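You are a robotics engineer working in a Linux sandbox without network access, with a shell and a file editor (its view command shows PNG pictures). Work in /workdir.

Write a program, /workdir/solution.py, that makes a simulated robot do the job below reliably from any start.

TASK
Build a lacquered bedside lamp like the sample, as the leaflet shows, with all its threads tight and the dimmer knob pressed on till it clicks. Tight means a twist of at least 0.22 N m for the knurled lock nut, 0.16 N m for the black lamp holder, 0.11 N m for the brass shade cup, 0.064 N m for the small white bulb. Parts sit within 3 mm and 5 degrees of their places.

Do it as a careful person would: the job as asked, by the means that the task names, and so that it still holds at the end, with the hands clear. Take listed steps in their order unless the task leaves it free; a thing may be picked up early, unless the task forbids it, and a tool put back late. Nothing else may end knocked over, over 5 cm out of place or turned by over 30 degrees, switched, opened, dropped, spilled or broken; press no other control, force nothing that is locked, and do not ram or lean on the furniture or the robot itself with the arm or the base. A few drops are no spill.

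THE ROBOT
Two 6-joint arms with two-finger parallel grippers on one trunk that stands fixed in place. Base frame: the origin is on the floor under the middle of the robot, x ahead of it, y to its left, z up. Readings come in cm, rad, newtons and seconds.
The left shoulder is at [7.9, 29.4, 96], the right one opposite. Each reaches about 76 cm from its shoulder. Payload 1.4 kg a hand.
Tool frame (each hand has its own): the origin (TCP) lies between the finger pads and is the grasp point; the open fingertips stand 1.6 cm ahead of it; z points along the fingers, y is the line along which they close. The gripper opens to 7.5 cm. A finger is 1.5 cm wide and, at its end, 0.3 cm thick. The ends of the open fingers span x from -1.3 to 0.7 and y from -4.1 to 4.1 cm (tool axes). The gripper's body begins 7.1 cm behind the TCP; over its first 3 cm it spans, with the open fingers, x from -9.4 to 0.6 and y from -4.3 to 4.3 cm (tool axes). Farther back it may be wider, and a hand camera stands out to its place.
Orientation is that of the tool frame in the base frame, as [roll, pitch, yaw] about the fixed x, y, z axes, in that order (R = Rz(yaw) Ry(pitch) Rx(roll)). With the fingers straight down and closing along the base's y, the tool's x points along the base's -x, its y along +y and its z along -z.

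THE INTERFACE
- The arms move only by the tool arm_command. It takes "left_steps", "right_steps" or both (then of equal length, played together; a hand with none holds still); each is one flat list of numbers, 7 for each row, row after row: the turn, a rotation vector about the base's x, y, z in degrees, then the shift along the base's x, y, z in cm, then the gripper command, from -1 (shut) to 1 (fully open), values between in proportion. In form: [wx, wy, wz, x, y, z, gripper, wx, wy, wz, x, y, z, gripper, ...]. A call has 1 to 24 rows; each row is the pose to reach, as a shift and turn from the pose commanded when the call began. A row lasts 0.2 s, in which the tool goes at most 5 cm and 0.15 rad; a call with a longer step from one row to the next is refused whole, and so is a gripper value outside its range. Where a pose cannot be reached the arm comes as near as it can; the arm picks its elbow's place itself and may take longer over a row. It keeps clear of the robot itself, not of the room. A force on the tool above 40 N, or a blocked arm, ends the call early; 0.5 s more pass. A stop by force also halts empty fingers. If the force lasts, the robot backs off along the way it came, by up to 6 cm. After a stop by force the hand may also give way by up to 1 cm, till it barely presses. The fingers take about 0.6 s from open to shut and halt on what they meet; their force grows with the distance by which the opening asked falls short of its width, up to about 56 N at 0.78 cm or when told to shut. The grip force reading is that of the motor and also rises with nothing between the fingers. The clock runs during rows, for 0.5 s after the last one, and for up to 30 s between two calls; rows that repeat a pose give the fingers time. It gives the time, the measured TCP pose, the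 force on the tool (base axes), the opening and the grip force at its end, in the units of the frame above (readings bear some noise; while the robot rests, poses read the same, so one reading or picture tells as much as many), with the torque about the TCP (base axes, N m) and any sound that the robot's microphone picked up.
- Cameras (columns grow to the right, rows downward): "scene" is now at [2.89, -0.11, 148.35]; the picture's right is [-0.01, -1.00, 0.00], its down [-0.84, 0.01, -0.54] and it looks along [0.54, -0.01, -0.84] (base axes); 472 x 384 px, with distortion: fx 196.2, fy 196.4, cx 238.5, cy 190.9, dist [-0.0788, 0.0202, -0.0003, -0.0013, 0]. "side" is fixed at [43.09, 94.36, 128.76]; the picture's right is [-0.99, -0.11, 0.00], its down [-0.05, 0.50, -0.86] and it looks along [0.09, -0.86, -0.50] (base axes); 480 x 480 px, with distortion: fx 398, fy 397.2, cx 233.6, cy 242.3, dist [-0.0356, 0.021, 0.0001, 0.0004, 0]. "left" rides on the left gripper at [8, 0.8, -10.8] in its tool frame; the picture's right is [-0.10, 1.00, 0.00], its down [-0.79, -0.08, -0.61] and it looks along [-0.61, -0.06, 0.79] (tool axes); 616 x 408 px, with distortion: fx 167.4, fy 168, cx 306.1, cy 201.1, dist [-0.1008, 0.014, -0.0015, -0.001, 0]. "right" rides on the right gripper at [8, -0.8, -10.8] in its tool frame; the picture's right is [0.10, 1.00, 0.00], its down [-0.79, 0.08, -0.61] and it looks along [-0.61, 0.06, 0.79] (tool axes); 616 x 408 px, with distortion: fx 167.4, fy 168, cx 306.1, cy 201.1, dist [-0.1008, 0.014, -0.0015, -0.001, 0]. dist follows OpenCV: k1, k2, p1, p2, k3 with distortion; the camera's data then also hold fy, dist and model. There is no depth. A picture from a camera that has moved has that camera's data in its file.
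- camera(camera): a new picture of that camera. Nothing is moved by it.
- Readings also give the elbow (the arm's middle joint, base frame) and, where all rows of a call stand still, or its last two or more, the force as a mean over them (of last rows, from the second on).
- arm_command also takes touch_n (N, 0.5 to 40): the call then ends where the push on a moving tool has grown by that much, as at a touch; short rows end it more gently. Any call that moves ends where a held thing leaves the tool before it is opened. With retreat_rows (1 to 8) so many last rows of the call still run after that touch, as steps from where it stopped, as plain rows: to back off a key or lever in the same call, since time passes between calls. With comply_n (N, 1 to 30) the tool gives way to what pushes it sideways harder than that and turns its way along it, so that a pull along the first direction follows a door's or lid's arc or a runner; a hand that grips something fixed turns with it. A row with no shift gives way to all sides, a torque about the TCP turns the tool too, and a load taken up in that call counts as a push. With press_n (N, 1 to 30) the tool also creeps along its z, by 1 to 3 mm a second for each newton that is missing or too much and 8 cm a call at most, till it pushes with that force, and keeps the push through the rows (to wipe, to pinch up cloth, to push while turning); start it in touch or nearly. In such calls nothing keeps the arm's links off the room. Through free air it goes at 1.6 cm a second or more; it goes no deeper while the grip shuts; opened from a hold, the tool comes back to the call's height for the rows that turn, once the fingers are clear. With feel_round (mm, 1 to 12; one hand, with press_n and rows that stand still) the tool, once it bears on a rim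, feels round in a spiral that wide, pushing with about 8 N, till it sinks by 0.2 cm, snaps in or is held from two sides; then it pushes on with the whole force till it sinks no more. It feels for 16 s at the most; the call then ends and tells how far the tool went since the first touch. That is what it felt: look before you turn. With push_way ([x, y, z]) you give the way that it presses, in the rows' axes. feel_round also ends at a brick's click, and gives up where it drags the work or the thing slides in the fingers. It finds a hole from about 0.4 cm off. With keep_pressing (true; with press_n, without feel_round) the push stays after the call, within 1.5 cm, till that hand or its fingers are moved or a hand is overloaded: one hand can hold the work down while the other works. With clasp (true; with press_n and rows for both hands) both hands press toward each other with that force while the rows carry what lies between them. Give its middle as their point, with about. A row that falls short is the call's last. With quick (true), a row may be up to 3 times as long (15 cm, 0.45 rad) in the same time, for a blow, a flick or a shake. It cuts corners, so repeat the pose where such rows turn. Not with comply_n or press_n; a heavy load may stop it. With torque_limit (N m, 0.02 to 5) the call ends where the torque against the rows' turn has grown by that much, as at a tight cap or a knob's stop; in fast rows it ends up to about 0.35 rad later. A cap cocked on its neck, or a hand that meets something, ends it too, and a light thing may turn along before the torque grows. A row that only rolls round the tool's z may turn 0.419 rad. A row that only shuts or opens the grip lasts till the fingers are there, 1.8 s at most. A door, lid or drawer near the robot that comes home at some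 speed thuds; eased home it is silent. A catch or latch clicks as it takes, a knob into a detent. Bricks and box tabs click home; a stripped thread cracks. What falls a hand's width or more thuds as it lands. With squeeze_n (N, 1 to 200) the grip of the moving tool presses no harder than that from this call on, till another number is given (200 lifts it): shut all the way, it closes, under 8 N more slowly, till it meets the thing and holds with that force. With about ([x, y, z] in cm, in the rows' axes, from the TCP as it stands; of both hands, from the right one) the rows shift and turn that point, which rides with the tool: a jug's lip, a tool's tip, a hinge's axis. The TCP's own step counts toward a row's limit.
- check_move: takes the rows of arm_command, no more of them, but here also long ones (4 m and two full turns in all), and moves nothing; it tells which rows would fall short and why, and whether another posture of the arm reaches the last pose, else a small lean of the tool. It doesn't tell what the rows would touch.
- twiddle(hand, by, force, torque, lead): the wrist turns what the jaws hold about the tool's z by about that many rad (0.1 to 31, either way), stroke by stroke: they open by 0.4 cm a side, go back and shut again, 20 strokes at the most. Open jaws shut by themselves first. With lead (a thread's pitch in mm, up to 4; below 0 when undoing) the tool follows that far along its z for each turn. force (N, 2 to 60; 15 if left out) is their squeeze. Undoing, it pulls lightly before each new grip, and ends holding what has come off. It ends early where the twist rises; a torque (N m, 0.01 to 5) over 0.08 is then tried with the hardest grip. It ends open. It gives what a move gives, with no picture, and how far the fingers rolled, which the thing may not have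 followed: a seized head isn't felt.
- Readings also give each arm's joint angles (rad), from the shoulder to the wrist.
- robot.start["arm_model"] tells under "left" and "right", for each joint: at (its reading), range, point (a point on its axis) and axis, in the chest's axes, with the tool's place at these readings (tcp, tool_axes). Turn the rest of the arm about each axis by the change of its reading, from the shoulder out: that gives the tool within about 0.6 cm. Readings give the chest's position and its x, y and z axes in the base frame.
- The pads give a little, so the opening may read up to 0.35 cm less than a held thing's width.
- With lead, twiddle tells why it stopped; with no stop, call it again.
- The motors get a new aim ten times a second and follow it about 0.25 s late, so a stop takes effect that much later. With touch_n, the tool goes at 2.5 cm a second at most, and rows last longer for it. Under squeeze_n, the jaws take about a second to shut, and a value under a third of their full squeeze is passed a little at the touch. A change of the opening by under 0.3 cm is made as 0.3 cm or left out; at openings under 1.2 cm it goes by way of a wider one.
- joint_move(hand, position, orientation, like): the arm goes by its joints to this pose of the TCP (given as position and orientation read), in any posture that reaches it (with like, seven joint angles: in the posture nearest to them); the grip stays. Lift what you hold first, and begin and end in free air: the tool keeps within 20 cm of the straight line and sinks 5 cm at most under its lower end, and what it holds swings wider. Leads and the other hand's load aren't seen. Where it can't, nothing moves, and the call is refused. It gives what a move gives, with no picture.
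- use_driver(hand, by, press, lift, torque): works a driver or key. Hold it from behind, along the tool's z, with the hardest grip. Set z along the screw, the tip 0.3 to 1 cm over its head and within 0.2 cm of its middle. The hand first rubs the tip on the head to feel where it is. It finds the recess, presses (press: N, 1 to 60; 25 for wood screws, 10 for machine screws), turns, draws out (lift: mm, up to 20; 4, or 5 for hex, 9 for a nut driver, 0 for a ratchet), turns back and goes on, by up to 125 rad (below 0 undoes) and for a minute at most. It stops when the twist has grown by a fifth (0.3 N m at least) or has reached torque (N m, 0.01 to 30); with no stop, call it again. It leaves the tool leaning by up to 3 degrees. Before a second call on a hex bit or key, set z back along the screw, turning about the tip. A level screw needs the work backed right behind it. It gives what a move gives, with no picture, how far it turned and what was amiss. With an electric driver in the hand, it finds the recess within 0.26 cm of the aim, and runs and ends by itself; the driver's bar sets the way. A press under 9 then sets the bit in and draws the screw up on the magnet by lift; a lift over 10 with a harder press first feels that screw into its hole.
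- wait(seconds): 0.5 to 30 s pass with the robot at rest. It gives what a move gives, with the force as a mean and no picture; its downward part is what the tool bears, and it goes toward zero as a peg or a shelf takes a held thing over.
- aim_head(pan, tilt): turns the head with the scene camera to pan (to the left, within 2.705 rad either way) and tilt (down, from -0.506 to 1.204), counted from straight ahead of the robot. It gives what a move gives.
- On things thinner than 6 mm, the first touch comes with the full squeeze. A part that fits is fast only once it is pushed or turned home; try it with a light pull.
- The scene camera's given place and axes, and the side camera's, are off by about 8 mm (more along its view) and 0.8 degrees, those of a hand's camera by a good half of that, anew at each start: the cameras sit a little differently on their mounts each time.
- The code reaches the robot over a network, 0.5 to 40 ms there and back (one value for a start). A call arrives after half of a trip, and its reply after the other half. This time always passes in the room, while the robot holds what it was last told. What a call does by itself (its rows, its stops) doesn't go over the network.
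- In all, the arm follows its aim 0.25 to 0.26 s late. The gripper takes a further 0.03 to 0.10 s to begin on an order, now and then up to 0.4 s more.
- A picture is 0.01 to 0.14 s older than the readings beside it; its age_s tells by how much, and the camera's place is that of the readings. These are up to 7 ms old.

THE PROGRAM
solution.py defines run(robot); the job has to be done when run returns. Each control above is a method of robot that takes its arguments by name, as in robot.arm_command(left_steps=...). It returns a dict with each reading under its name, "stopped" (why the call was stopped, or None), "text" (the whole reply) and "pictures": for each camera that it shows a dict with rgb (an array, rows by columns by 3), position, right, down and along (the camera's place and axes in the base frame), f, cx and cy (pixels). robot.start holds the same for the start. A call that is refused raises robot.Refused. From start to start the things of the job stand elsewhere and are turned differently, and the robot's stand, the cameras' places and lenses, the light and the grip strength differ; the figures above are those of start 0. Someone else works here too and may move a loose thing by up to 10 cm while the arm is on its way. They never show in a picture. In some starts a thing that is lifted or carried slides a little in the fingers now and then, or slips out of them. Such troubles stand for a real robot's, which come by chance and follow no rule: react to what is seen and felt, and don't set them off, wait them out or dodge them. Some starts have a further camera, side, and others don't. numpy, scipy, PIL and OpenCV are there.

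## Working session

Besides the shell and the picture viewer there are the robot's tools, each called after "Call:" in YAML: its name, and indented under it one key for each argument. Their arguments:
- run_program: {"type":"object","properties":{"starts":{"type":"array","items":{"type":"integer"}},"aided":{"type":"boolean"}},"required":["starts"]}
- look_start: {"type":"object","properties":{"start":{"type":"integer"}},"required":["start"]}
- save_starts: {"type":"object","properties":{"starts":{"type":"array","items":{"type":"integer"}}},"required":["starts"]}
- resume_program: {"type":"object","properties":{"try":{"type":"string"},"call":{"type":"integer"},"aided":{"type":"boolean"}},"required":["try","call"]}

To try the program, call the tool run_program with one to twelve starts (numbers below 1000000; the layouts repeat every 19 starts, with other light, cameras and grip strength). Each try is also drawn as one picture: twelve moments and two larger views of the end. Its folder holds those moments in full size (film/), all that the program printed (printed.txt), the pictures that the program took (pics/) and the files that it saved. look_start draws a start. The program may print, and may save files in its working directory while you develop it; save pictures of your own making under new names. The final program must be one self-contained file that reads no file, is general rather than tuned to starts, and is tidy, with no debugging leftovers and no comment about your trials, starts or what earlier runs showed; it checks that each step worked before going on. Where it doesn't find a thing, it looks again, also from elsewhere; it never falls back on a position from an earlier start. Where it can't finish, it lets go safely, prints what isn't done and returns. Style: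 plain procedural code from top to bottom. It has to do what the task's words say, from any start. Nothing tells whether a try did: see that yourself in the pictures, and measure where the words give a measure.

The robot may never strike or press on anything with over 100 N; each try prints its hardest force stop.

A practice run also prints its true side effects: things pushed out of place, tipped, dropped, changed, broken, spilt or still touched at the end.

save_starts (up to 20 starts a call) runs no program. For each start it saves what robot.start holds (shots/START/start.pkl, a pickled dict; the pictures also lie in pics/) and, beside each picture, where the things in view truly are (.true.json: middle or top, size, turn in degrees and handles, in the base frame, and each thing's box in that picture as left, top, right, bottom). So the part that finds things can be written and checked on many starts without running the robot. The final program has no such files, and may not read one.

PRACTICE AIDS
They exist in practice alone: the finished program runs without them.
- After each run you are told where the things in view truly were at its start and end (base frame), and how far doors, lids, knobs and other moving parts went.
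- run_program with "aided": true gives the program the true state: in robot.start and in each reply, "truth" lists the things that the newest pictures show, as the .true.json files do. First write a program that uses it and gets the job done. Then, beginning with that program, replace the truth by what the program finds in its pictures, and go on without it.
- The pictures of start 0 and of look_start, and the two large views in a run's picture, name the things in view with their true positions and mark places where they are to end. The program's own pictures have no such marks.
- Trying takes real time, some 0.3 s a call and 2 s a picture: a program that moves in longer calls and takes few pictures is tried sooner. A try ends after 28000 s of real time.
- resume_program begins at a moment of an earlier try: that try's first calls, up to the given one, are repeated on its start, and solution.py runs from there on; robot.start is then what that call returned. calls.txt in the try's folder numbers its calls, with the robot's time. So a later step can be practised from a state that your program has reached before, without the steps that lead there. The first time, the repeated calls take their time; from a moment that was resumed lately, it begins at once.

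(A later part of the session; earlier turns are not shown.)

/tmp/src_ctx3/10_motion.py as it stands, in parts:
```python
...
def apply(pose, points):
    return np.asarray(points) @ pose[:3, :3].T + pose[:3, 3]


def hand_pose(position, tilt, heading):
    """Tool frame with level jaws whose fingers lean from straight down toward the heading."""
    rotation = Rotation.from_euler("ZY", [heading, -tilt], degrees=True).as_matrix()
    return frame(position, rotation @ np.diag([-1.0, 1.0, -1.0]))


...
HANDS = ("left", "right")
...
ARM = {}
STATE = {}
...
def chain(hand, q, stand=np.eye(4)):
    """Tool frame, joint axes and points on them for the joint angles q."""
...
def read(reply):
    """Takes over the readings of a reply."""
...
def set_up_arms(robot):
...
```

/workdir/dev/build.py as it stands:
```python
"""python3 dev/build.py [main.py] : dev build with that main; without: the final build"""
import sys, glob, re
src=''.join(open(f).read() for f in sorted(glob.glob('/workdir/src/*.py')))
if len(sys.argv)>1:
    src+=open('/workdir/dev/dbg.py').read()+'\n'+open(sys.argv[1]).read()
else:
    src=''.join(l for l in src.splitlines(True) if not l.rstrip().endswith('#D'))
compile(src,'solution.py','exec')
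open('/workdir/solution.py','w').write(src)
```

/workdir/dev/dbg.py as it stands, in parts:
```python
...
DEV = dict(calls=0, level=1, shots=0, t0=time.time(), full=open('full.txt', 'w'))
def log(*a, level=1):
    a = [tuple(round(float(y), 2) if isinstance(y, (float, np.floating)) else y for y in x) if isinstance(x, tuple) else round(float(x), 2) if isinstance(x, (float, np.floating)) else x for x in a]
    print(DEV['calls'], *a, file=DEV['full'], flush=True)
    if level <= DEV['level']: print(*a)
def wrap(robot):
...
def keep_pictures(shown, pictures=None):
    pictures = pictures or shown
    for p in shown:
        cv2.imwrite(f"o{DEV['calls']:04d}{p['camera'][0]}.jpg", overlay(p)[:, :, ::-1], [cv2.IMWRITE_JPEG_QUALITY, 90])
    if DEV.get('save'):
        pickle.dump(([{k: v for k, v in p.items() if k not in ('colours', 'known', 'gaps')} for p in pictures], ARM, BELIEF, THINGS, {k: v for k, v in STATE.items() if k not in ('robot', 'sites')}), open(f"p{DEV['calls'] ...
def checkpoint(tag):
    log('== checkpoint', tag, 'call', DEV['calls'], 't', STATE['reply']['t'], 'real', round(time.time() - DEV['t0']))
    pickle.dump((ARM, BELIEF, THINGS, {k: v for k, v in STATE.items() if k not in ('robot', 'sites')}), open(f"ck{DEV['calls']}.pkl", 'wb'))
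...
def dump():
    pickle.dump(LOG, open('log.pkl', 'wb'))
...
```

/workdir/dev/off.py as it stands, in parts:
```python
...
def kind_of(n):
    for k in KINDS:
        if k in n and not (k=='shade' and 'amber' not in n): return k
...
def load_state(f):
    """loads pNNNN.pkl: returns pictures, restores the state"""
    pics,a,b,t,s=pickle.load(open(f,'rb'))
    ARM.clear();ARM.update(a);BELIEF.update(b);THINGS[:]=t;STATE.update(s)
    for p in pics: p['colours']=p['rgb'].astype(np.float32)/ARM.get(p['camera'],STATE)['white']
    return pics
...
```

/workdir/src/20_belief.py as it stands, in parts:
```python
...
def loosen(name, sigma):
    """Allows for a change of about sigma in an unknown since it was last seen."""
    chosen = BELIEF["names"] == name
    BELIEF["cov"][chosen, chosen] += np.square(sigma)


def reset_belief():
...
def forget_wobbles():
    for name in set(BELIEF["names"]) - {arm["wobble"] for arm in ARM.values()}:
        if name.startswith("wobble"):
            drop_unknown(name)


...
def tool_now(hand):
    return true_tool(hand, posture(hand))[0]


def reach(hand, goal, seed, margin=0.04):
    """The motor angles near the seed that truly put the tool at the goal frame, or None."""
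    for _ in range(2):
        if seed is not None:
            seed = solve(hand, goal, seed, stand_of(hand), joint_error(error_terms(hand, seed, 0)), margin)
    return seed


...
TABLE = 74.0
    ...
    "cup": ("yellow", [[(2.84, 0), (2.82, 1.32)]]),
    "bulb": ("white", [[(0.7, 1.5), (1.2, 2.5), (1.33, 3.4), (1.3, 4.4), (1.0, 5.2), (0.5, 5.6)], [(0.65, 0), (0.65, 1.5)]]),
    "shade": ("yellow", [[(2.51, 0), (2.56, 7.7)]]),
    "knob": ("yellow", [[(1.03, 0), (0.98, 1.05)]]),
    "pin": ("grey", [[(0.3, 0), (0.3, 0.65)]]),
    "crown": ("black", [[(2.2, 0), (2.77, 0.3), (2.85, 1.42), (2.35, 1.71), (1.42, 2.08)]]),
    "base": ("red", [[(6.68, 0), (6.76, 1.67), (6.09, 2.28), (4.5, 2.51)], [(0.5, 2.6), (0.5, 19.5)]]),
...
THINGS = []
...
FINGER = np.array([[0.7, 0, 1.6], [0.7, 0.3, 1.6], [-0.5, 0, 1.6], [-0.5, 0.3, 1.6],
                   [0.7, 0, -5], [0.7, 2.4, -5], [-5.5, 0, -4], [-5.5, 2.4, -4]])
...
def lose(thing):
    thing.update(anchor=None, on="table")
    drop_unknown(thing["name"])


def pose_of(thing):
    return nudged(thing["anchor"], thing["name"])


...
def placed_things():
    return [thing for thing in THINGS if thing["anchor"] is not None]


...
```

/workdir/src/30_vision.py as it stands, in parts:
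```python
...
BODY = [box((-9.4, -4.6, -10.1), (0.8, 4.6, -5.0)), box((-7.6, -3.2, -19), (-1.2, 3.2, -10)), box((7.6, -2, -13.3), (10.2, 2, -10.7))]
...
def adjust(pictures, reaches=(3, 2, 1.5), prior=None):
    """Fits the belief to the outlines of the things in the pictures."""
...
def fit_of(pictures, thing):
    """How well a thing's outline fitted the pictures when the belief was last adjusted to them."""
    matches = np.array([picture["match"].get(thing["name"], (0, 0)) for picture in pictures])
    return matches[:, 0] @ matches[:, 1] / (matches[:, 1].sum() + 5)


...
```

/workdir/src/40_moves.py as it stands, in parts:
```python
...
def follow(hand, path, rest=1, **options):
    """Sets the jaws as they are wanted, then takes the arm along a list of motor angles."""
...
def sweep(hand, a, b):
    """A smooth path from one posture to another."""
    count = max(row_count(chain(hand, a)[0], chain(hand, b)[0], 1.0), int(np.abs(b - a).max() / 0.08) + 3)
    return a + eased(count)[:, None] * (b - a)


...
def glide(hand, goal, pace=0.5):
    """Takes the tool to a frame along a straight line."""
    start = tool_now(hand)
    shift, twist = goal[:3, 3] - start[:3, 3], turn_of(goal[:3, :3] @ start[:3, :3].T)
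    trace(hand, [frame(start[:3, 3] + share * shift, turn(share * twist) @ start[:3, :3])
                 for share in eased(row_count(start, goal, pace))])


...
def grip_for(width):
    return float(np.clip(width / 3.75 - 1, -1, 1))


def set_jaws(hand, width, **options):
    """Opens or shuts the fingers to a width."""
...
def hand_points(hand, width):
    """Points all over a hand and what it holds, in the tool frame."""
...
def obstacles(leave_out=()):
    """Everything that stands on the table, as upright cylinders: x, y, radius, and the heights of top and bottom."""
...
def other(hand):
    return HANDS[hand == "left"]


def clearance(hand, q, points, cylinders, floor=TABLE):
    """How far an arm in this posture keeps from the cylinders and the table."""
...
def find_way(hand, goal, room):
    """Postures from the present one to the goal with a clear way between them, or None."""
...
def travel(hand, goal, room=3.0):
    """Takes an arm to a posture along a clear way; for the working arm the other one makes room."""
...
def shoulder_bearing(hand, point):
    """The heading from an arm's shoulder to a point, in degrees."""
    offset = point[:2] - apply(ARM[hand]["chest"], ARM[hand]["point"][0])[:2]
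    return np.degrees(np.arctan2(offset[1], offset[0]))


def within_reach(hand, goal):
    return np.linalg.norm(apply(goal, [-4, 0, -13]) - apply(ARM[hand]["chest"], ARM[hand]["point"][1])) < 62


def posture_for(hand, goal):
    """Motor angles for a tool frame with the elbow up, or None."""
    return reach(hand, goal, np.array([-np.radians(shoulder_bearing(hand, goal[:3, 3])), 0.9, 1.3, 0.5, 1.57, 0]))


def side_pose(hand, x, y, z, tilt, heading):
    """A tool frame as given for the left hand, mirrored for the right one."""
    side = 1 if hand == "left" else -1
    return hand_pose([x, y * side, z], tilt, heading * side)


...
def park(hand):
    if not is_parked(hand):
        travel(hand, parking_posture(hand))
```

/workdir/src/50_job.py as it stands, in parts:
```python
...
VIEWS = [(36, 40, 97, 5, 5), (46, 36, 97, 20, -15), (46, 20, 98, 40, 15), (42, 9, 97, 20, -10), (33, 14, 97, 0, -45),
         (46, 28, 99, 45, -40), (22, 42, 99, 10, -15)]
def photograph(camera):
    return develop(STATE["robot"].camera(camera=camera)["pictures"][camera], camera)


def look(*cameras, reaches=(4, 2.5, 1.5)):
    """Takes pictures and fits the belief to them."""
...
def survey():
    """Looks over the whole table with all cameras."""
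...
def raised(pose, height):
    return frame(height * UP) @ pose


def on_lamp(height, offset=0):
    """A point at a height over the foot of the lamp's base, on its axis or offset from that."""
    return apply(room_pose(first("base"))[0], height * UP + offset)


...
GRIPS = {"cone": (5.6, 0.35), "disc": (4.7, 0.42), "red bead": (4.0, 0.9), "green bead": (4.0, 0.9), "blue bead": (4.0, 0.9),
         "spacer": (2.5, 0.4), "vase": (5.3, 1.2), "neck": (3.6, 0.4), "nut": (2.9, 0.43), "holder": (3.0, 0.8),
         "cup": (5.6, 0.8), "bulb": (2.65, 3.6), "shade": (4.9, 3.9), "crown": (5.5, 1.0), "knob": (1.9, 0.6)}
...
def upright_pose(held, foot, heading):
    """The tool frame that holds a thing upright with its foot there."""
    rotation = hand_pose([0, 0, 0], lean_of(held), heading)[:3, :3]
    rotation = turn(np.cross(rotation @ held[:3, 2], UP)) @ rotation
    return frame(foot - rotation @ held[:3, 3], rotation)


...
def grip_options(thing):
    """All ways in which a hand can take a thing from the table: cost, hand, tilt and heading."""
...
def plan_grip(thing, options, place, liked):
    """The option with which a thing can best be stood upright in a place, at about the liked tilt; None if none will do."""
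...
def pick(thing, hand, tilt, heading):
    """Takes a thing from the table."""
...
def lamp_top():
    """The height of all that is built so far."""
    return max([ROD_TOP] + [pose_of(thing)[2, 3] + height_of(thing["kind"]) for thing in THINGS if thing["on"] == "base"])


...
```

```bash
cd /workdir && ls runs | tr '\n' ' '; ls runs/017_start2 | grep -v "^o0\|^p0" | tr '\n' ' '; grep -l "left the tool" runs/*/full.txt runs/*/printed.txt; for f in $(grep -l "left the tool" runs/*/full.txt); do echo $f; grep -B3 -A1 "left the tool" $f | grep -v settle | cut -c1-210; done; grep placed runs/017_start0/full.txt | cut -c1-120
```

```text
002_start0 003_start0 004_start0 005_start0 006_start0 007_start1 008_start0 009_start1 009_start10 009_start11 009_start12 009_start2 009_start3 009_start4 009_start5 009_start6 009_start7 009_start8 009_start9 010_start0 011_start0 012_start0 013_start0 014_start0 015_start0 016_start0 017_start0 017_start2 017_start3 017_start5 017_start6 017_start7 018_start0 019_start0 020_start0 021_start0 022_start0 022_start10 022_start2 022_start3 022_start6 022_start7 calls.txt ck31.pkl ck61.pkl film film.png full.txt log.pkl pics printed.txt solution.py runs/016_start0/full.txt
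runs/017_start2/full.txt
runs/017_start3/full.txt
runs/017_start5/full.txt
runs/019_start0/full.txt
runs/021_start0/full.txt
runs/016_start0/printed.txt
runs/017_start2/printed.txt
runs/017_start3/printed.txt
runs/017_start5/printed.txt
runs/019_start0/printed.txt
runs/021_start0/printed.txt
runs/016_start0/full.txt
400   gripped True 2.91 16.5 [0.75 0.07 1.62]
402   lifted (0.87, 19) 2.91 [ 0.02  0.01  0.01  0.   -0.   -0.  ]
402     via [ 50.19  -4.09 101.18]
403    >> 403 arm_command ['stopped in row 7 (left hand): the held thing left the tool; the commanded pose is now the measured one']
runs/017_start2/full.txt
70   gripped True 4.59 16.8 [0.76 0.01 1.6 ]
71    >> 71 arm_command ['stopped in row 6 (left hand): the held thing left the tool; the commanded pose is now the measured one']
71 TROUBLE disc 1 stopped in row 6 (left hand): the held thing left the tool; the commanded pose is now the measured one 143.6 [array([34.39, 37.28, 79.77])]
runs/017_start3/full.txt
123   gripped True 2.49 17.8 [ 0.73 -0.11  1.55]
125   lifted (0.81, 10) 2.49 [ 0.06  0.02  0.05  0.   -0.   -0.  ]
125     via [51.63  8.05 99.1 ]
126    >> 126 arm_command ['stopped in row 7 (left hand): the held thing left the tool; the commanded pose is now the measured one']
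126 TROUBLE spacer 3 stopped in row 7 (left hand): the held thing left the tool; the commanded pose is now the measured one 236.4 [array([46.66, 11.08, 89.17])]
158    then [43.78 13.39 74.  ] [{'centre': [44.8, 13.5, 74.4], 'yaw': -167.0, 'tilt': 180, 'foot_top_z': [74.0, 74.8]}, {'centre': [37.4, 10.9, 74.4], 'yaw': 76.0, 'tilt': 0, 'foot_top_z': [74.0, 74.8]}]
--
196   gripped True 5.37 16.0 [1.29 0.   1.89]
198   lifted (0.7, 18) 5.37 [-0.02  0.03 -0.01  0.   -0.   -0.  ]
198     via [ 43.93   5.06 104.31]
199    >> 199 arm_command ['stopped in row 8 (left hand): the held thing left the tool; the commanded pose is now the measured one']
199 TROUBLE vase 4 stopped in row 8 (left hand): the held thing left the tool; the commanded pose is now the measured one 365.5 [array([40.55,  3.3 , 94.38])]
runs/017_start5/full.txt
284    >> 284 arm_command ['stopped in row 2 (left hand): the held thing left the tool; the commanded pose is now the measured one']
284 TROUBLE spacer 5 stopped in row 2 (left hand): the held thing left the tool; the commanded pose is now the measured one 481.2 []
285     via [37.79 42.47 95.1 ]
runs/019_start0/full.txt
533      [([55.0, 5.0, 92.2], -154.0, 0, [91.7, 92.6]), ([55.0, 5.1, 77.4], 47.0, 0, [76.5, 78.3]), ([54.9, 5.0, 91.0], 19.0, 0, [90.3, 91.7])]
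539 19 [-0.23  0.24  0.06] 2.79 [-0.13 -0.35  0.23] [-10.  40. -43.  48. -15. -37.] [0.07, 0.03, 0.28] [-10.1, 1.4, 0.6] 22.6
542      [([55.0, 5.0, 92.1], 116.0, 0, [91.7, 92.6]), ([55.0, 5.1, 77.4], 47.0, 0, [76.5, 78.3]), ([54.9, 5.0, 91.0], 25.0, 0, [90.3, 91.7])]
547    >> 547 arm_command ['stopped in row 12 (left hand): the held thing left the tool; the commanded pose is now the measured one']
runs/021_start0/full.txt
652 pulled 0.22 [(96.9, -35.0, 2)]
654    >> 654 arm_command ['heard: thud']
655 released [(77.0, 169.0, 89)]
658    >> 658 arm_command ['stopped in row 15 (right hand): the held thing left the tool; the commanded pose is now the measured one']
660 slipped
60   placed None [0. 0. 0.] [54.94  4.41 74.  ] 0.99
85   placed None [0. 0. 0.] [54.95  4.41 74.  ] 1.0
115   placed (0.92, 10) [ 0.01 -0.    0.01] [54.95  4.41 74.  ] 0.77
142   placed None [0. 0. 0.] [54.96  4.39 74.  ] 0.9
183   placed (0.84, 23) [ 0.03 -0.02 -0.  ] [54.96  4.39 74.  ] 0.44
211   placed (0.81, 6) [ 0.   -0.   -0.02] [54.96  4.4  74.  ] 0.95
242   placed (0.89, 19) [ 0.   -0.   -0.04] [54.96  4.4  74.  ] 0.85
270   placed (0.78, 17) [-0.01  0.01 -0.04] [54.96  4.4  74.  ] 1.0
304   placed (0.79, 13) [ 0.   -0.   -0.04] [54.96  4.41 74.  ] 0.72
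331   placed (0.62, 15) [-0.01  0.01  0.05] [54.95  4.41 74.  ] 0.38
```

```bash
cd /workdir && python3 - <<'E'
import re
p='src/20_belief.py'; s=open(p).read()
s=s.replace('"crown": ("black", [[(2.2, 0), (2.77, 0.3), (2.85, 1.42), (2.35, 1.71), (1.42, 2.08)]]),','"crown": ("black", [[(2.2, 0), (2.82, 0.7), (2.85, 1.38), (2.35, 1.73), (1.42, 2.08)]]),')
s=s.replace('[(0.65, 0), (0.65, 1.5)]','[(0.58, 0), (0.58, 1.5)]').replace('[[(1.03, 0), (0.98, 1.05)]]','[[(1.03, 0), (0.98, 1.1)]]')
open(p,'w').write(s)
E
cat > dev/m4.py <<'E'
def collide():
    for tilt in (58, 68, 80, 92, -42, -56):
        best=None
        for hand in HANDS:
            pts=hand_points(hand,2.0)
            for x in range(36,64,3):
                for y in range(-45,46,5):
                    for sw in (-40,-20,0,20,40):
                        p=np.array([x,y,TABLE]); T=hand_pose(p,tilt,shoulder_bearing(hand,p)+sw)
                        z0=TABLE-apply(T,np.vstack(BODY))[:,2].min()+1.0; z1=TABLE-apply(T,FINGER)[:,2].min()+0.3
                        if apply(T,np.vstack(BODY))[:,0].min()<33 or not within_reach(hand,raised(T,z1)): continue
                        q=posture_for(hand,raised(T,z1))
                        if reach(hand,raised(T,z0+3),q) is None: continue
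                        c=clearance(hand,q,pts,obstacles(),0)
                        if best is None or c>best[0]: best=(c,hand,T,z0,z1)
        if best is None or best[0]<0.8: log('no place',tilt,level=0); continue
        c,hand,T,z0,z1=best; STATE['busy']=hand; ARM[hand]['grip']=grip_for(2.0)
        log('TILT',tilt,hand,T[:3,3],c,z0,z1,level=0)
        try:
            travel(hand,posture_for(hand,raised(T,z0+3)))
            out=[]
            for z in np.arange(z0,z1,-0.5):
                glide(hand,raised(T,z)); N=tool_now(hand)
                low=[apply(N,b)[:,2].min()-TABLE for b in BODY]
                out.append((round(z,1),round(N[2,3]-TABLE,2),round(min(low),2),int(np.argmin(low)),round(np.degrees(np.arccos(-N[2,2])),1),STATE['reply'][hand+'_force'][2]))
                if len(out)>3 and (abs(N[2,3]-TABLE-z)>1.2 or abs(out[-1][4]-abs(tilt))>3.5 or out[-1][5]>16): break
            log(*[tuple(map(float,o)) for o in out[-7:]],level=0)
            look('scene',other(hand))
            glide(hand,raised(T,z0+3))
        except Trouble as t: log(t,level=0); glide(hand,raised(T,z0+3))
def drops(robot,rng):
    order=list(rng.permutation(17)); n=0; dropped=[]
    real=STATE['robot']
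    for k in order:
        thing=THINGS[k]
        if thing['anchor'] is None: continue
        try:
            plan=plan_grip(thing,grip_options(thing),on_lamp(21.5),75 if thing['kind']=='bulb' else 42)
            if not plan: continue
            hand=plan[0]; pick(thing,*plan)
            goal=posture_for(hand, upright_pose(pose_of(thing), on_lamp(lamp_top() + 2), shoulder_bearing(hand, on_lamp(0))))
            park(other(hand))
            way=find_way(hand,goal,3.0) or find_way(hand,goal,1.0)
            path=[q for a,b in zip(way,way[1:]) for q in sweep(hand,a,b)][:23]
            cut=int(rng.integers(3,min(13,len(path)-1)))
            class R:
                Refused=real.Refused
                def __getattr__(self,name):
                    def f(**kw):
                        if name=='arm_command':
                            st=kw[hand+'_steps']
                            for i in range(cut,len(st)//7): st[7*i+6]=grip_for(GRIPS[thing['kind']][0]+0.8)
                        return getattr(real,name)(**kw)
                    return f
            STATE['robot']=R()
            try: follow(hand,path[:cut+4])
            finally: STATE['robot']=real
            log('drop',thing['name'],cut,chain(hand,path[cut])[0][:3,3])
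        except Trouble as t: log('TROUBLE',thing['name'],t,level=0)
        lose(thing); dropped.append(thing['name'])
        try:
            for h in HANDS: ARM[h]['grip']=1.0
            set_jaws(hand,7.5); glide(hand,raised(tool_now(hand),3))
            n+=1
            if n%3==0 or k==order[-1]:
                for h in HANDS: park(h)
                forget_wobbles(); pics=[photograph('scene')]; T={}
                for h in HANDS:
                    for view in VIEWS:
                        g=posture_for(h,side_pose(h,*view))
                        if g is not None and clearance(h,g,hand_points(h,7.5),obstacles())>2.5:
                            travel(h,g); pics.append(photograph(h))
                            TT=DEV['truth']; TT=TT['things'] if isinstance(TT,dict) else TT
                            for t in TT: T[(t['name'],tuple(np.round(t['centre'][:2])))]=t
                STATE['truth']=list(T.values()); STATE['dropped']=list(dropped)
                keep_pictures(pics[:1],pics); log('saved',DEV['calls'])
                for t in placed_things():
                    if t['kind'] not in ('base','sample','bulb'): loosen(t['name'],[.1,.1,0,0,0,0])
                adjust(pics)
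                for t in placed_things():
                    if t['kind'] not in ('base','sample','bulb') and fit_of(pics,t)<0.3: lose(t); dropped.append(t['name']+' bumped')
        except Trouble as t: log('TROUBLE2',t,level=0)
def run(robot):
    robot = wrap(robot); DEV['save'] = False; DEV['level'] = 0
    set_up_arms(robot); reset_belief()
    try:
        survey(); checkpoint('survey')
        if np.linalg.norm(on_lamp(0)[:2]-[55,4.5])<1.5 and abs(robot.start['left_position'][0]-34.61)<0.1: collide()
        else: DEV['save']=True; drops(robot,np.random.default_rng(int(abs(on_lamp(0)[0])*1000)))
    finally:
        dump()
E
python3 dev/build.py dev/m4.py
```

```text
(no output)
```

Call:
run_program:
  starts: [0,2,3,5,6,8,11,13]
  aided: true

```text
start 0: the program ran to its end; ended at 178 s after 72 calls; force stops 0; side effects: none; picture: runs/023_start0/film.png
truly, at the start (base frame, cm): red cone middle [37.6, 9.6, 74.9], turned 43.0 degrees; yellow disc middle [44.5, 44.5, 74.4], turned -46.0 degrees; green bead middle [68.5, 36.2, 74.9], turned -47.0 degrees; brass spacer middle [56.9, 34.2, 74.4], turned 66.0 degrees; black vase middle [54.0, 25.7, 75.6], turned -28.0 degrees; brass spacer middle [52.7, 41.0, 74.4], turned 56.0 degrees; red bead middle [44.0, 21.2, 74.9], turned -10.0 degrees; yellow disc middle [40.2, 31.5, 74.4], turned -21.0 degrees; blue bead middle [66.5, 44.6, 74.9], turned -105.0 degrees; green neck middle [68.5, 10.5, 74.7], turned 16.0 degrees; amber lamp shade middle [55.9, -27.6, 77.9], turned -107.0 degrees; black shade crown middle [59.2, -13.8, 75.0], turned 63.0 degrees; knurled lock nut middle [43.4, -3.7, 74.4], turned 81.0 degrees; black lamp holder middle [52.7, -37.5, 75.7], turned 28.0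 degrees; brass shade cup middle [67.4, -3.2, 74.7], turned -7.0 degrees; small white bulb middle [44.3, -37.1, 75.3], turned -118.0 degrees
truly, at the end (base frame, cm): red cone middle [37.6, 9.6, 74.9], turned 43.0 degrees; yellow disc middle [44.5, 44.5, 74.4], turned -46.0 degrees; green bead middle [68.5, 36.2, 74.9], turned -47.0 degrees; brass spacer middle [56.9, 34.2, 74.4], turned 66.0 degrees; black vase middle [54.0, 25.7, 75.6], turned -28.0 degrees; brass spacer middle [52.7, 41.0, 74.4], turned 56.0 degrees; red bead middle [44.0, 21.2, 74.9], turned -10.0 degrees; yellow disc middle [40.2, 31.5, 74.4], turned -21.0 degrees; blue bead middle [66.5, 44.6, 74.9], turned -105.0 degrees; green neck middle [68.5, 10.5, 74.7], turned 16.0 degrees; amber lamp shade middle [55.9, -27.6, 77.9], turned -107.0 degrees; black shade crown middle [59.2, -13.8, 75.0], turned 63.0 degrees; knurled lock nut middle [43.4, -3.7, 74.4], turned 81.0 degrees; black lamp holder middle [52.7, -37.5, 75.7], turned 28.0 degrees; brass shade cup middle [67.4, -3.2, 74.7], turned -7.0 degrees; small white bulb middle [44.3, -37.1, 75.3], turned -118.0 degrees
TILT 58 right [ 48. -10.  74.] 4.03 3.98 1.74
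(4.0, 3.82, 0.87, 2.0, 57.8, 4.0) (3.5, 3.68, 0.65, 2.0, 58.2, 3.1) (3.0, 2.96, 0.01, 2.0, 57.9, 3.5) (2.5, 2.55, -0.54, 2.0, 58.4, 2.5) (2.0, 2.18, -0.91, 2.0, 58.4, 3.7)
TILT 68 right [ 48. -10.  74.] 3.93 6.45 1.55
(6.4, 6.48, 1.08, 2.0, 67.8, 4.2) (5.9, 5.83, 0.47, 2.0, 67.6, 3.0) (5.4, 5.47, 0.0, 2.0, 68.0, 2.8) (4.9, 5.01, -0.47, 2.0, 68.1, 4.5) (4.4, 4.56, -0.88, 2.0, 67.9, 3.9) (3.9, 4.69, -0.94, 2.0, 68.7, 10.6) (3.4, 4.7, -0.95, 2.0, 68.8, 18.1)
TILT 80 right [ 57. -45.  74.] 3.51 9.19 1.27
(9.2, 9.36, 1.14, 2.0, 80.1, 3.5) (8.7, 8.89, 0.66, 2.0, 80.2, 3.5) (8.2, 8.39, 0.15, 2.0, 80.2, 2.9) (7.7, 7.85, -0.41, 2.0, 80.3, 2.8) (7.2, 7.7, -0.54, 2.0, 80.2, 6.7) (6.7, 7.71, -0.58, 2.0, 80.4, 8.6) (6.2, 7.8, -0.64, 2.0, 81.2, 12.1)
no place 92
TILT -42 right [ 36. -25.  74.] 1.7 3.57 1.82
(3.6, 3.71, 1.21, 0.0, 41.4, 2.6) (3.1, 3.14, 0.67, 0.0, 41.4, 2.5) (2.6, 2.72, 0.26, 0.0, 41.2, 2.1) (2.1, 2.09, -0.42, 0.0, 41.6, 2.8)
no place -56

start 2: the program ran to its end; ended at 656 s after 366 calls; force stops 0; side effects: none; picture: runs/023_start2/film.png
truly, at the start (base frame, cm): red cone middle [34.8, 1.8, 74.9], turned 88.0 degrees; yellow disc middle [34.5, 37.1, 74.4], turned 24.0 degrees; green bead middle [35.6, 17.1, 74.9], turned 88.0 degrees; brass spacer middle [41.8, 34.4, 74.4], turned -40.0 degrees; black vase middle [45.2, 26.0, 75.6], turned 72.0 degrees; brass spacer middle [61.7, 15.9, 74.4], turned -135.0 degrees; red bead middle [61.1, 9.6, 74.9], turned 167.0 degrees; yellow disc middle [41.7, 45.7, 74.4], turned -113.0 degrees; blue bead middle [53.1, 24.0, 74.9], turned 150.0 degrees; green neck middle [45.0, -45.2, 74.7], turned -171.0 degrees; amber lamp shade middle [53.7, -29.9, 77.9], turned -12.0 degrees; black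 shade crown middle [35.7, -15.4, 75.0], turned 176.0 degrees; knurled lock nut middle [37.8, -5.1, 74.4], turned -130.0 degrees; black lamp holder middle [48.6, 14.0, 75.7], turned 2.0 degrees; brass shade cup middle [51.1, -17.4, 74.7], turned 172.0 degrees; small white bulb middle [35.9, -24.9, 75.3], turned 99.0 degrees
truly, at the end (base frame, cm): red cone middle [40.4, -4.6, 75.6], turned 72.0 degrees; yellow disc middle [39.9, 40.7, 74.4], turned 23.0 degrees; green bead middle [61.6, 14.6, 74.9], turned -145.0 degrees; brass spacer middle [44.6, 32.1, 74.4], turned -44.0 degrees; black vase middle [68.4, -3.9, 75.6], turned 134.0 degrees; brass spacer middle [66.1, 6.6, 74.4], turned -136.0 degrees; red bead middle [53.3, 15.2, 74.9], turned 179.0 degrees; yellow disc middle [58.2, 25.9, 74.4], turned -153.0 degrees; blue bead middle [50.7, 22.8, 74.9], turned 119.0 degrees; green neck middle [58.0, -29.5, 74.7], turned -134.0 degrees; amber lamp shade middle [51.4, -23.8, 76.5], turned -33.0 degrees; black shade crown middle [44.4, -18.0, 75.0], turned 125.0 degrees; knurled lock nut middle [40.2, -7.1, 74.4], turned -94.0 degrees; black lamp holder middle [46.8, 11.2, 75.4], turned 175.0 degrees; brass shade cup middle [59.4, -6.2, 74.7], turned -35.0 degrees; small white bulb middle [35.9, -24.9, 75.3], turned 99.0 degrees

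start 3: the program ran to its end; ended at 820 s after 460 calls; force stops 0; side effects: ll bulb on the floor; picture: runs/023_start3/film.png
truly, at the start (base frame, cm): red cone middle [35.3, -9.8, 74.9], turned 69.0 degrees; yellow disc middle [50.2, 38.7, 74.4], turned 113.0 degrees; green bead middle [43.0, 30.1, 74.9], turned 33.0 degrees; brass spacer middle [39.1, 15.6, 74.4], turned 180.0 degrees; black vase middle [34.4, 3.5, 75.6], turned -111.0 degrees; brass spacer middle [37.4, 10.9, 74.4], turned 76.0 degrees; red bead middle [61.1, 47.6, 74.9], turned 88.0 degrees; yellow disc middle [51.6, 22.3, 74.4], turned -150.0 degrees; blue bead middle [34.7, 39.0, 74.9], turned -107.0 degrees; green neck middle [62.9, -31.3, 74.7], turned 114.0 degrees; amber lamp shade middle [54.8, -29.4, 77.9], turned -79.0 degrees; black shade crown middle [49.3, 12.4, 75.0], turned -82.0 degrees; knurled lock nut middle [29.2, -20.7, 74.4], turned -18.0 degrees; black lamp holder middle [46.3, -33.6, 75.7], turned 156.0 degrees; brass shade cup middle [36.5, -18.5, 74.7], turned 92.0 degrees; small white bulb middle [48.8, -11.7, 75.3], turned -31.0 degrees
truly, at the end (base frame, cm): 
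TROUBLE vase 4 stopped in row 7 (left hand): the held thing left the tool; the commanded pose is now the measured one
TROUBLE neck 9 the neck is not where it was

start 5: the program ran to its end; ended at 772 s after 434 calls; force stops 0; side effects: none; picture: runs/023_start5/film.png
truly, at the start (base frame, cm): red cone middle [62.7, 8.1, 74.9], turned -26.0 degrees; yellow disc middle [44.2, 10.5, 74.4], turned -7.0 degrees; green bead middle [42.7, 2.8, 74.9], turned 124.0 degrees; brass spacer middle [46.9, 34.1, 74.4], turned 74.0 degrees; black vase middle [37.9, 35.2, 75.6], turned -142.0 degrees; brass spacer middle [41.4, 23.2, 74.4], turned -63.0 degrees; red bead middle [59.1, 25.2, 74.9], turned 90.0 degrees; yellow disc middle [58.0, 33.4, 74.4], turned -106.0 degrees; blue bead middle [66.0, 16.5, 74.9], turned 48.0 degrees; green neck middle [36.3, -31.7, 74.7], turned 11.0 degrees; amber lamp shade middle [60.9, -18.4, 77.9], turned 44.0 degrees; black shade crown middle [41.2, -6.2, 75.0], turned 67.0 degrees; knurled lock nut middle [71.5, -8.8, 74.4], turned 106.0 degrees; black lamp holder middle [67.4, -0.7, 75.7], turned -52.0 degrees; brass shade cup middle [58.2, -29.3, 74.7], turned 172.0 degrees; small white bulb middle [41.6, -22.5, 75.3], turned 152.0 degrees
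truly, at the end (base frame, cm): red cone middle [60.9, 6.0, 74.9], turned -24.0 degrees; yellow disc middle [43.3, 9.3, 74.4], turned -49.0 degrees; green bead middle [52.1, 18.2, 74.9], turned -39.0 degrees; brass spacer middle [51.9, 29.7, 74.4], turned -146.0 degrees; black vase middle [40.6, 35.9, 75.6], turned 148.0 degrees; brass spacer middle [61.3, 6.2, 76.2], turned -65.0 degrees; red bead middle [61.8, 13.3, 74.9], turned 162.0 degrees; yellow disc middle [59.2, 30.2, 74.4], turned -115.0 degrees; blue bead middle [66.4, 16.7, 74.9], turned 47.0 degrees; green neck middle [36.7, -31.5, 74.7], turned 14.0 degrees; amber lamp shade middle [52.9, -21.4, 77.9], turned 41.0 degrees; black shade crown middle [43.0, -5.5, 75.0], turned 62.0 degrees; knurled lock nut middle [71.5, -8.8, 74.4], turned 106.0 degrees; black lamp holder middle [67.4, -0.7, 75.7], turned -52.0 degrees; brass shade cup middle [63.0, -27.1, 74.7], turned 174.0 degrees; small white bulb middle [41.6, -22.5, 75.3], turned 152.0 degrees
TROUBLE blue bead 8 the blue bead is not where it was
TROUBLE vase 4 stopped in row 7 (left hand): the held thing left the tool; the commanded pose is now the measured one
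TROUBLE shade 14 the shade is not where it was
TROUBLE holder 11 the holder is not where it was
TROUBLE nut 10 the nut is not where it was
TROUBLE2 the right arm cannot reach along its way

start 6: the program ran to its end; ended at 829 s after 463 calls; force stops 0; side effects: none; picture: runs/023_start6/film.png
truly, at the start (base frame, cm): red cone middle [29.6, 8.8, 74.9], turned -36.0 degrees; yellow disc middle [28.3, 29.1, 74.4], turned -65.0 degrees; green bead middle [50.2, 17.5, 74.9], turned -133.0 degrees; brass spacer middle [29.8, 49.8, 74.4], turned 106.0 degrees; black vase middle [41.8, 18.0, 75.6], turned 150.0 degrees; brass spacer middle [47.8, 29.9, 74.4], turned 29.0 degrees; red bead middle [38.6, 34.4, 74.9], turned 18.0 degrees; yellow disc middle [32.5, 21.4, 74.4], turned 94.0 degrees; blue bead middle [54.6, 33.9, 74.9], turned -41.0 degrees; green neck middle [41.5, -10.7, 74.7], turned -98.0 degrees; amber lamp shade middle [30.9, -14.1, 77.9], turned 2.0 degrees; black shade crown middle [60.8, 3.6, 75.0], turned -81.0 degrees; knurled lock nut middle [61.4, -21.0, 74.4], turned 103.0 degrees; black lamp holder middle [28.4, -1.4, 75.7], turned -32.0 degrees; brass shade cup middle [50.4, -28.6, 74.7], turned 99.0 degrees; small white bulb middle [55.6, -8.1, 75.3], turned -126.0 degrees
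truly, at the end (base frame, cm): 
TROUBLE neck 9 the neck is not where it was

start 8: the program ran to its end; ended at 759 s after 434 calls; force stops 0; side effects: none; picture: runs/023_start8/film.png
truly, at the start (base frame, cm): red cone middle [56.8, 44.1, 74.9], turned 167.0 degrees; yellow disc middle [33.2, 11.8, 74.4], turned -131.0 degrees; green bead middle [47.7, -9.1, 74.9], turned -179.0 degrees; brass spacer middle [33.0, 33.0, 74.4], turned 149.0 degrees; black vase middle [40.5, 30.8, 75.6], turned 148.0 degrees; brass spacer middle [36.1, 42.0, 74.4], turned 100.0 degrees; red bead middle [59.4, 29.5, 74.9], turned 71.0 degrees; yellow disc middle [41.9, 20.6, 74.4], turned -123.0 degrees; blue bead middle [45.9, 49.5, 74.9], turned 102.0 degrees; green neck middle [31.7, -3.7, 74.7], turned -60.0 degrees; amber lamp shade middle [54.7, -27.7, 77.9], turned -143.0 degrees; black shade crown middle [58.4, 13.3, 75.0], turned 10.0 degrees; knurled lock nut middle [36.4, -39.9, 74.4], turned -102.0 degrees; black lamp holder middle [43.2, -29.6, 75.7], turned -109.0 degrees; brass shade cup middle [31.0, -11.8, 74.7], turned -84.0 degrees; small white bulb middle [29.7, -21.1, 75.3], turned -83.0 degrees
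truly, at the end (base frame, cm): 
TROUBLE cup 12 the left arm fell short of its place

start 11: the program ran to its end; ended at 829 s after 483 calls; force stops 0; side effects: none; picture: runs/023_start11/film.png
truly, at the start (base frame, cm): red cone middle [33.0, 4.5, 74.9], turned 64.0 degrees; yellow disc middle [51.2, 25.5, 74.4], turned 125.0 degrees; green bead middle [42.5, 38.3, 74.9], turned 88.0 degrees; brass spacer middle [31.6, 12.0, 74.4], turned -47.0 degrees; black vase middle [44.1, 47.5, 75.6], turned 141.0 degrees; brass spacer middle [37.6, 11.6, 74.4], turned 171.0 degrees; red bead middle [56.5, 49.7, 74.9], turned 5.0 degrees; yellow disc middle [62.7, 38.6, 74.4], turned -40.0 degrees; blue bead middle [39.8, 27.7, 74.9], turned 61.0 degrees; green neck middle [61.6, 0.0, 74.7], turned -28.0 degrees; amber lamp shade middle [47.7, -22.0, 77.9], turned -160.0 degrees; black shade crown middle [56.1, -21.2, 75.0], turned -7.0 degrees; knurled lock nut middle [43.8, 16.3, 74.4], turned -160.0 degrees; black lamp holder middle [36.8, -41.8, 75.7], turned 78.0 degrees; brass shade cup middle [44.1, -12.3, 74.7], turned -145.0 degrees; small white bulb middle [34.7, -8.0, 75.3], turned -74.0 degrees
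truly, at the end (base frame, cm): 
TROUBLE spacer 3 the spacer is not where it was

start 13: the program ran to its end; ended at 758 s after 425 calls; force stops 0; side effects: none; picture: runs/023_start13/film.png
truly, at the start (base frame, cm): red cone middle [58.0, 29.4, 74.9], turned 53.0 degrees; yellow disc middle [49.3, 41.5, 74.4], turned 121.0 degrees; green bead middle [60.8, 13.6, 74.9], turned 50.0 degrees; brass spacer middle [45.4, 28.7, 74.4], turned 113.0 degrees; black vase middle [43.5, 7.6, 75.6], turned 83.0 degrees; brass spacer middle [60.7, 21.0, 74.4], turned 109.0 degrees; red bead middle [50.9, 19.8, 74.9], turned -4.0 degrees; yellow disc middle [38.8, 38.9, 74.4], turned 55.0 degrees; blue bead middle [40.8, 19.7, 74.9], turned 19.0 degrees; green neck middle [58.1, -36.0, 74.7], turned -79.0 degrees; amber lamp shade middle [60.9, -13.5, 77.9], turned -129.0 degrees; black shade crown middle [35.8, -10.2, 75.0], turned -132.0 degrees; knurled lock nut middle [44.9, -40.9, 74.4], turned -75.0 degrees; black lamp holder middle [67.1, -22.3, 75.7], turned -78.0 degrees; brass shade cup middle [46.1, -20.6, 74.7], turned 174.0 degrees; small white bulb middle [37.4, -22.6, 75.3], turned -74.0 degrees
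truly, at the end (base frame, cm): red cone middle [57.6, 29.1, 74.9], turned 54.0 degrees; yellow disc middle [60.0, 23.3, 75.3], turned 98.0 degrees; green bead middle [61.3, 58.8, 74.9], turned 15.0 degrees; brass spacer middle [44.3, 28.3, 74.4], turned 42.0 degrees; black vase middle [71.5, 11.9, 75.6], turned 106.0 degrees; brass spacer middle [60.8, 21.2, 74.4], turned 107.0 degrees; red bead middle [62.6, 18.5, 74.9], turned 174.0 degrees; yellow disc middle [61.0, 25.1, 74.4], turned 3.0 degrees; blue bead middle [41.8, 19.2, 74.9], turned 19.0 degrees; green neck middle [62.2, -24.9, 74.7], turned 100.0 degrees; amber lamp shade middle [73.2, -20.9, 76.6], turned 80.0 degrees; black shade crown middle [44.8, -12.6, 75.0], turned -92.0 degrees; knurled lock nut middle [58.8, -25.9, 74.4], turned -71.0 degrees; black lamp holder middle [81.3, 3.8, 75.4], turned 30.0 degrees; brass shade cup middle [55.4, -14.2, 74.7], turned 179.0 degrees; small white bulb middle [39.3, -14.3, 75.3], turned 114.0 degrees
TROUBLE spacer 5 the spacer is not where it was
```

```bash
cd /workdir
cat > dev/t_drops.py <<'E'
import sys; sys.path.insert(0,'/workdir/dev')
from off import *
import os
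def surveys(s):
    out=[]
    for l in open(f'/workdir/runs/023_start{s}/full.txt'):
        if ' saved ' in l: out.append(f'/workdir/runs/023_start{s}/p{int(l.split()[-1]):04d}.pkl')
    return out
if __name__=='__main__':
  from collections import defaultdict
  D=defaultdict(list)
  for s in (2,3,5,6,8,11,13):
    f=surveys(s)[-1]; load_state(f); names=[d for d in STATE['dropped'] if 'bumped' not in d]
    kinds=set(n.rsplit(' ',1)[0] for n in names)
    for t in STATE['truth']:
        k=kind_of(t['name']) if 'crown' not in t['name'] and 'cup' not in t['name'] else ('crown' if 'crown' in t['name'] else 'cup')
        if k in kinds: D[k].append(f"{t['tilt']}"+(f"^{t['foot_top_z'][0]-74:.1f}" if t['foot_top_z'][0]>74.15 else ''))
    print(s,len(surveys(s)),[d for d in STATE['dropped'] if 'bumped' in d])
  for k,v in D.items(): print(k,*v)
  print(STATE['truth'][0])
E
python3 dev/t_drops.py; grep -h "drop vase" -B3 runs/023_start*/full.txt | grep -v settle | cut -c1-150 | head -12; grep -B4 "left the tool" runs/023_start{3,5}/full.txt | grep -v settle | cut -c1-190
```

```text
2 4 ['blue bead 8 bumped', 'disc 7 bumped']
3 6 []
5 5 []
6 6 []
8 6 []
11 6 []
13 5 []
cone 14 0 0 0 0 0 0
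disc 0 0 0 0 0 0 0 0 0 0 0 0 0^0.9 0
green bead 180 0 180 0 0 0 0
spacer 0 0 0 0 180 180^1.8 0 0 0 0 0 0 180 0
vase 180 0 0 0 0 180 180
red bead 0 0 180 0^3.9 1^3.0 0 180
neck 0 0 0 0 180 0 0
crown 0 0 0 4 0 2^3.2 0
nut 180 0 0 180 0 0 0
holder 99 99^1.7 0 0 0 99 99
cup 0 2^2.5 0 0 0 0
blue bead 0 0 0 0 0 0
shade 0 0 0 0 90 87
bulb 88 88 88
{'name': 'red cone', 'centre': [57.6, 29.1, 74.9], 'size': [5.8, 5.5, 1.8], 'yaw': 54.0, 'tilt': 0, 'foot_top_z': [74.0, 75.8]}
56   gripped True 5.41 36.3 [1.11 0.   2.03] [-0.64  0.   -0.77]
58   lifted (0.53, 27) 5.41 [ 0.    0.02 -0.    0.   -0.   -0.  ]
59     via [ 54.55  12.55 103.41]
60 drop vase 4 3 [46.6  44.98 82.35]
--
210   lifted (0.71, 15) 5.37 [ 0.03  0.02  0.01  0.   -0.   -0.  ]
210     via [ 58.15  11.25 102.51]
211    >> 211 arm_command ['heard: thud']
211 drop vase 4 11 [ 57.84  10.78 101.29]
--
148   lifted (0.58, 26) 5.38 [ 0.02  0.01  0.    0.    0.   -0.  ]
149     via [56.21 15.82 98.59]
runs/023_start3/full.txt-54   gripped True 5.34 35.3 [1.02 0.   2.02] [-0.64  0.   -0.77]
runs/023_start3/full.txt:55    >> 55 arm_command ['stopped in row 7 (left hand): the held thing left the tool; the commanded pose is now the measured one']
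runs/023_start3/full.txt:57 TROUBLE vase 4 stopped in row 7 (left hand): the held thing left the tool; the commanded pose is now the measured one
--
runs/023_start5/full.txt-45   gripped True 5.47 37.0 [0.97 0.   1.99] [-0.64  0.   -0.77]
runs/023_start5/full.txt:46    >> 46 arm_command ['stopped in row 7 (left hand): the held thing left the tool; the commanded pose is now the measured one']
runs/023_start5/full.txt:48 TROUBLE vase 4 stopped in row 7 (left hand): the held thing left the tool; the commanded pose is now the measured one
```

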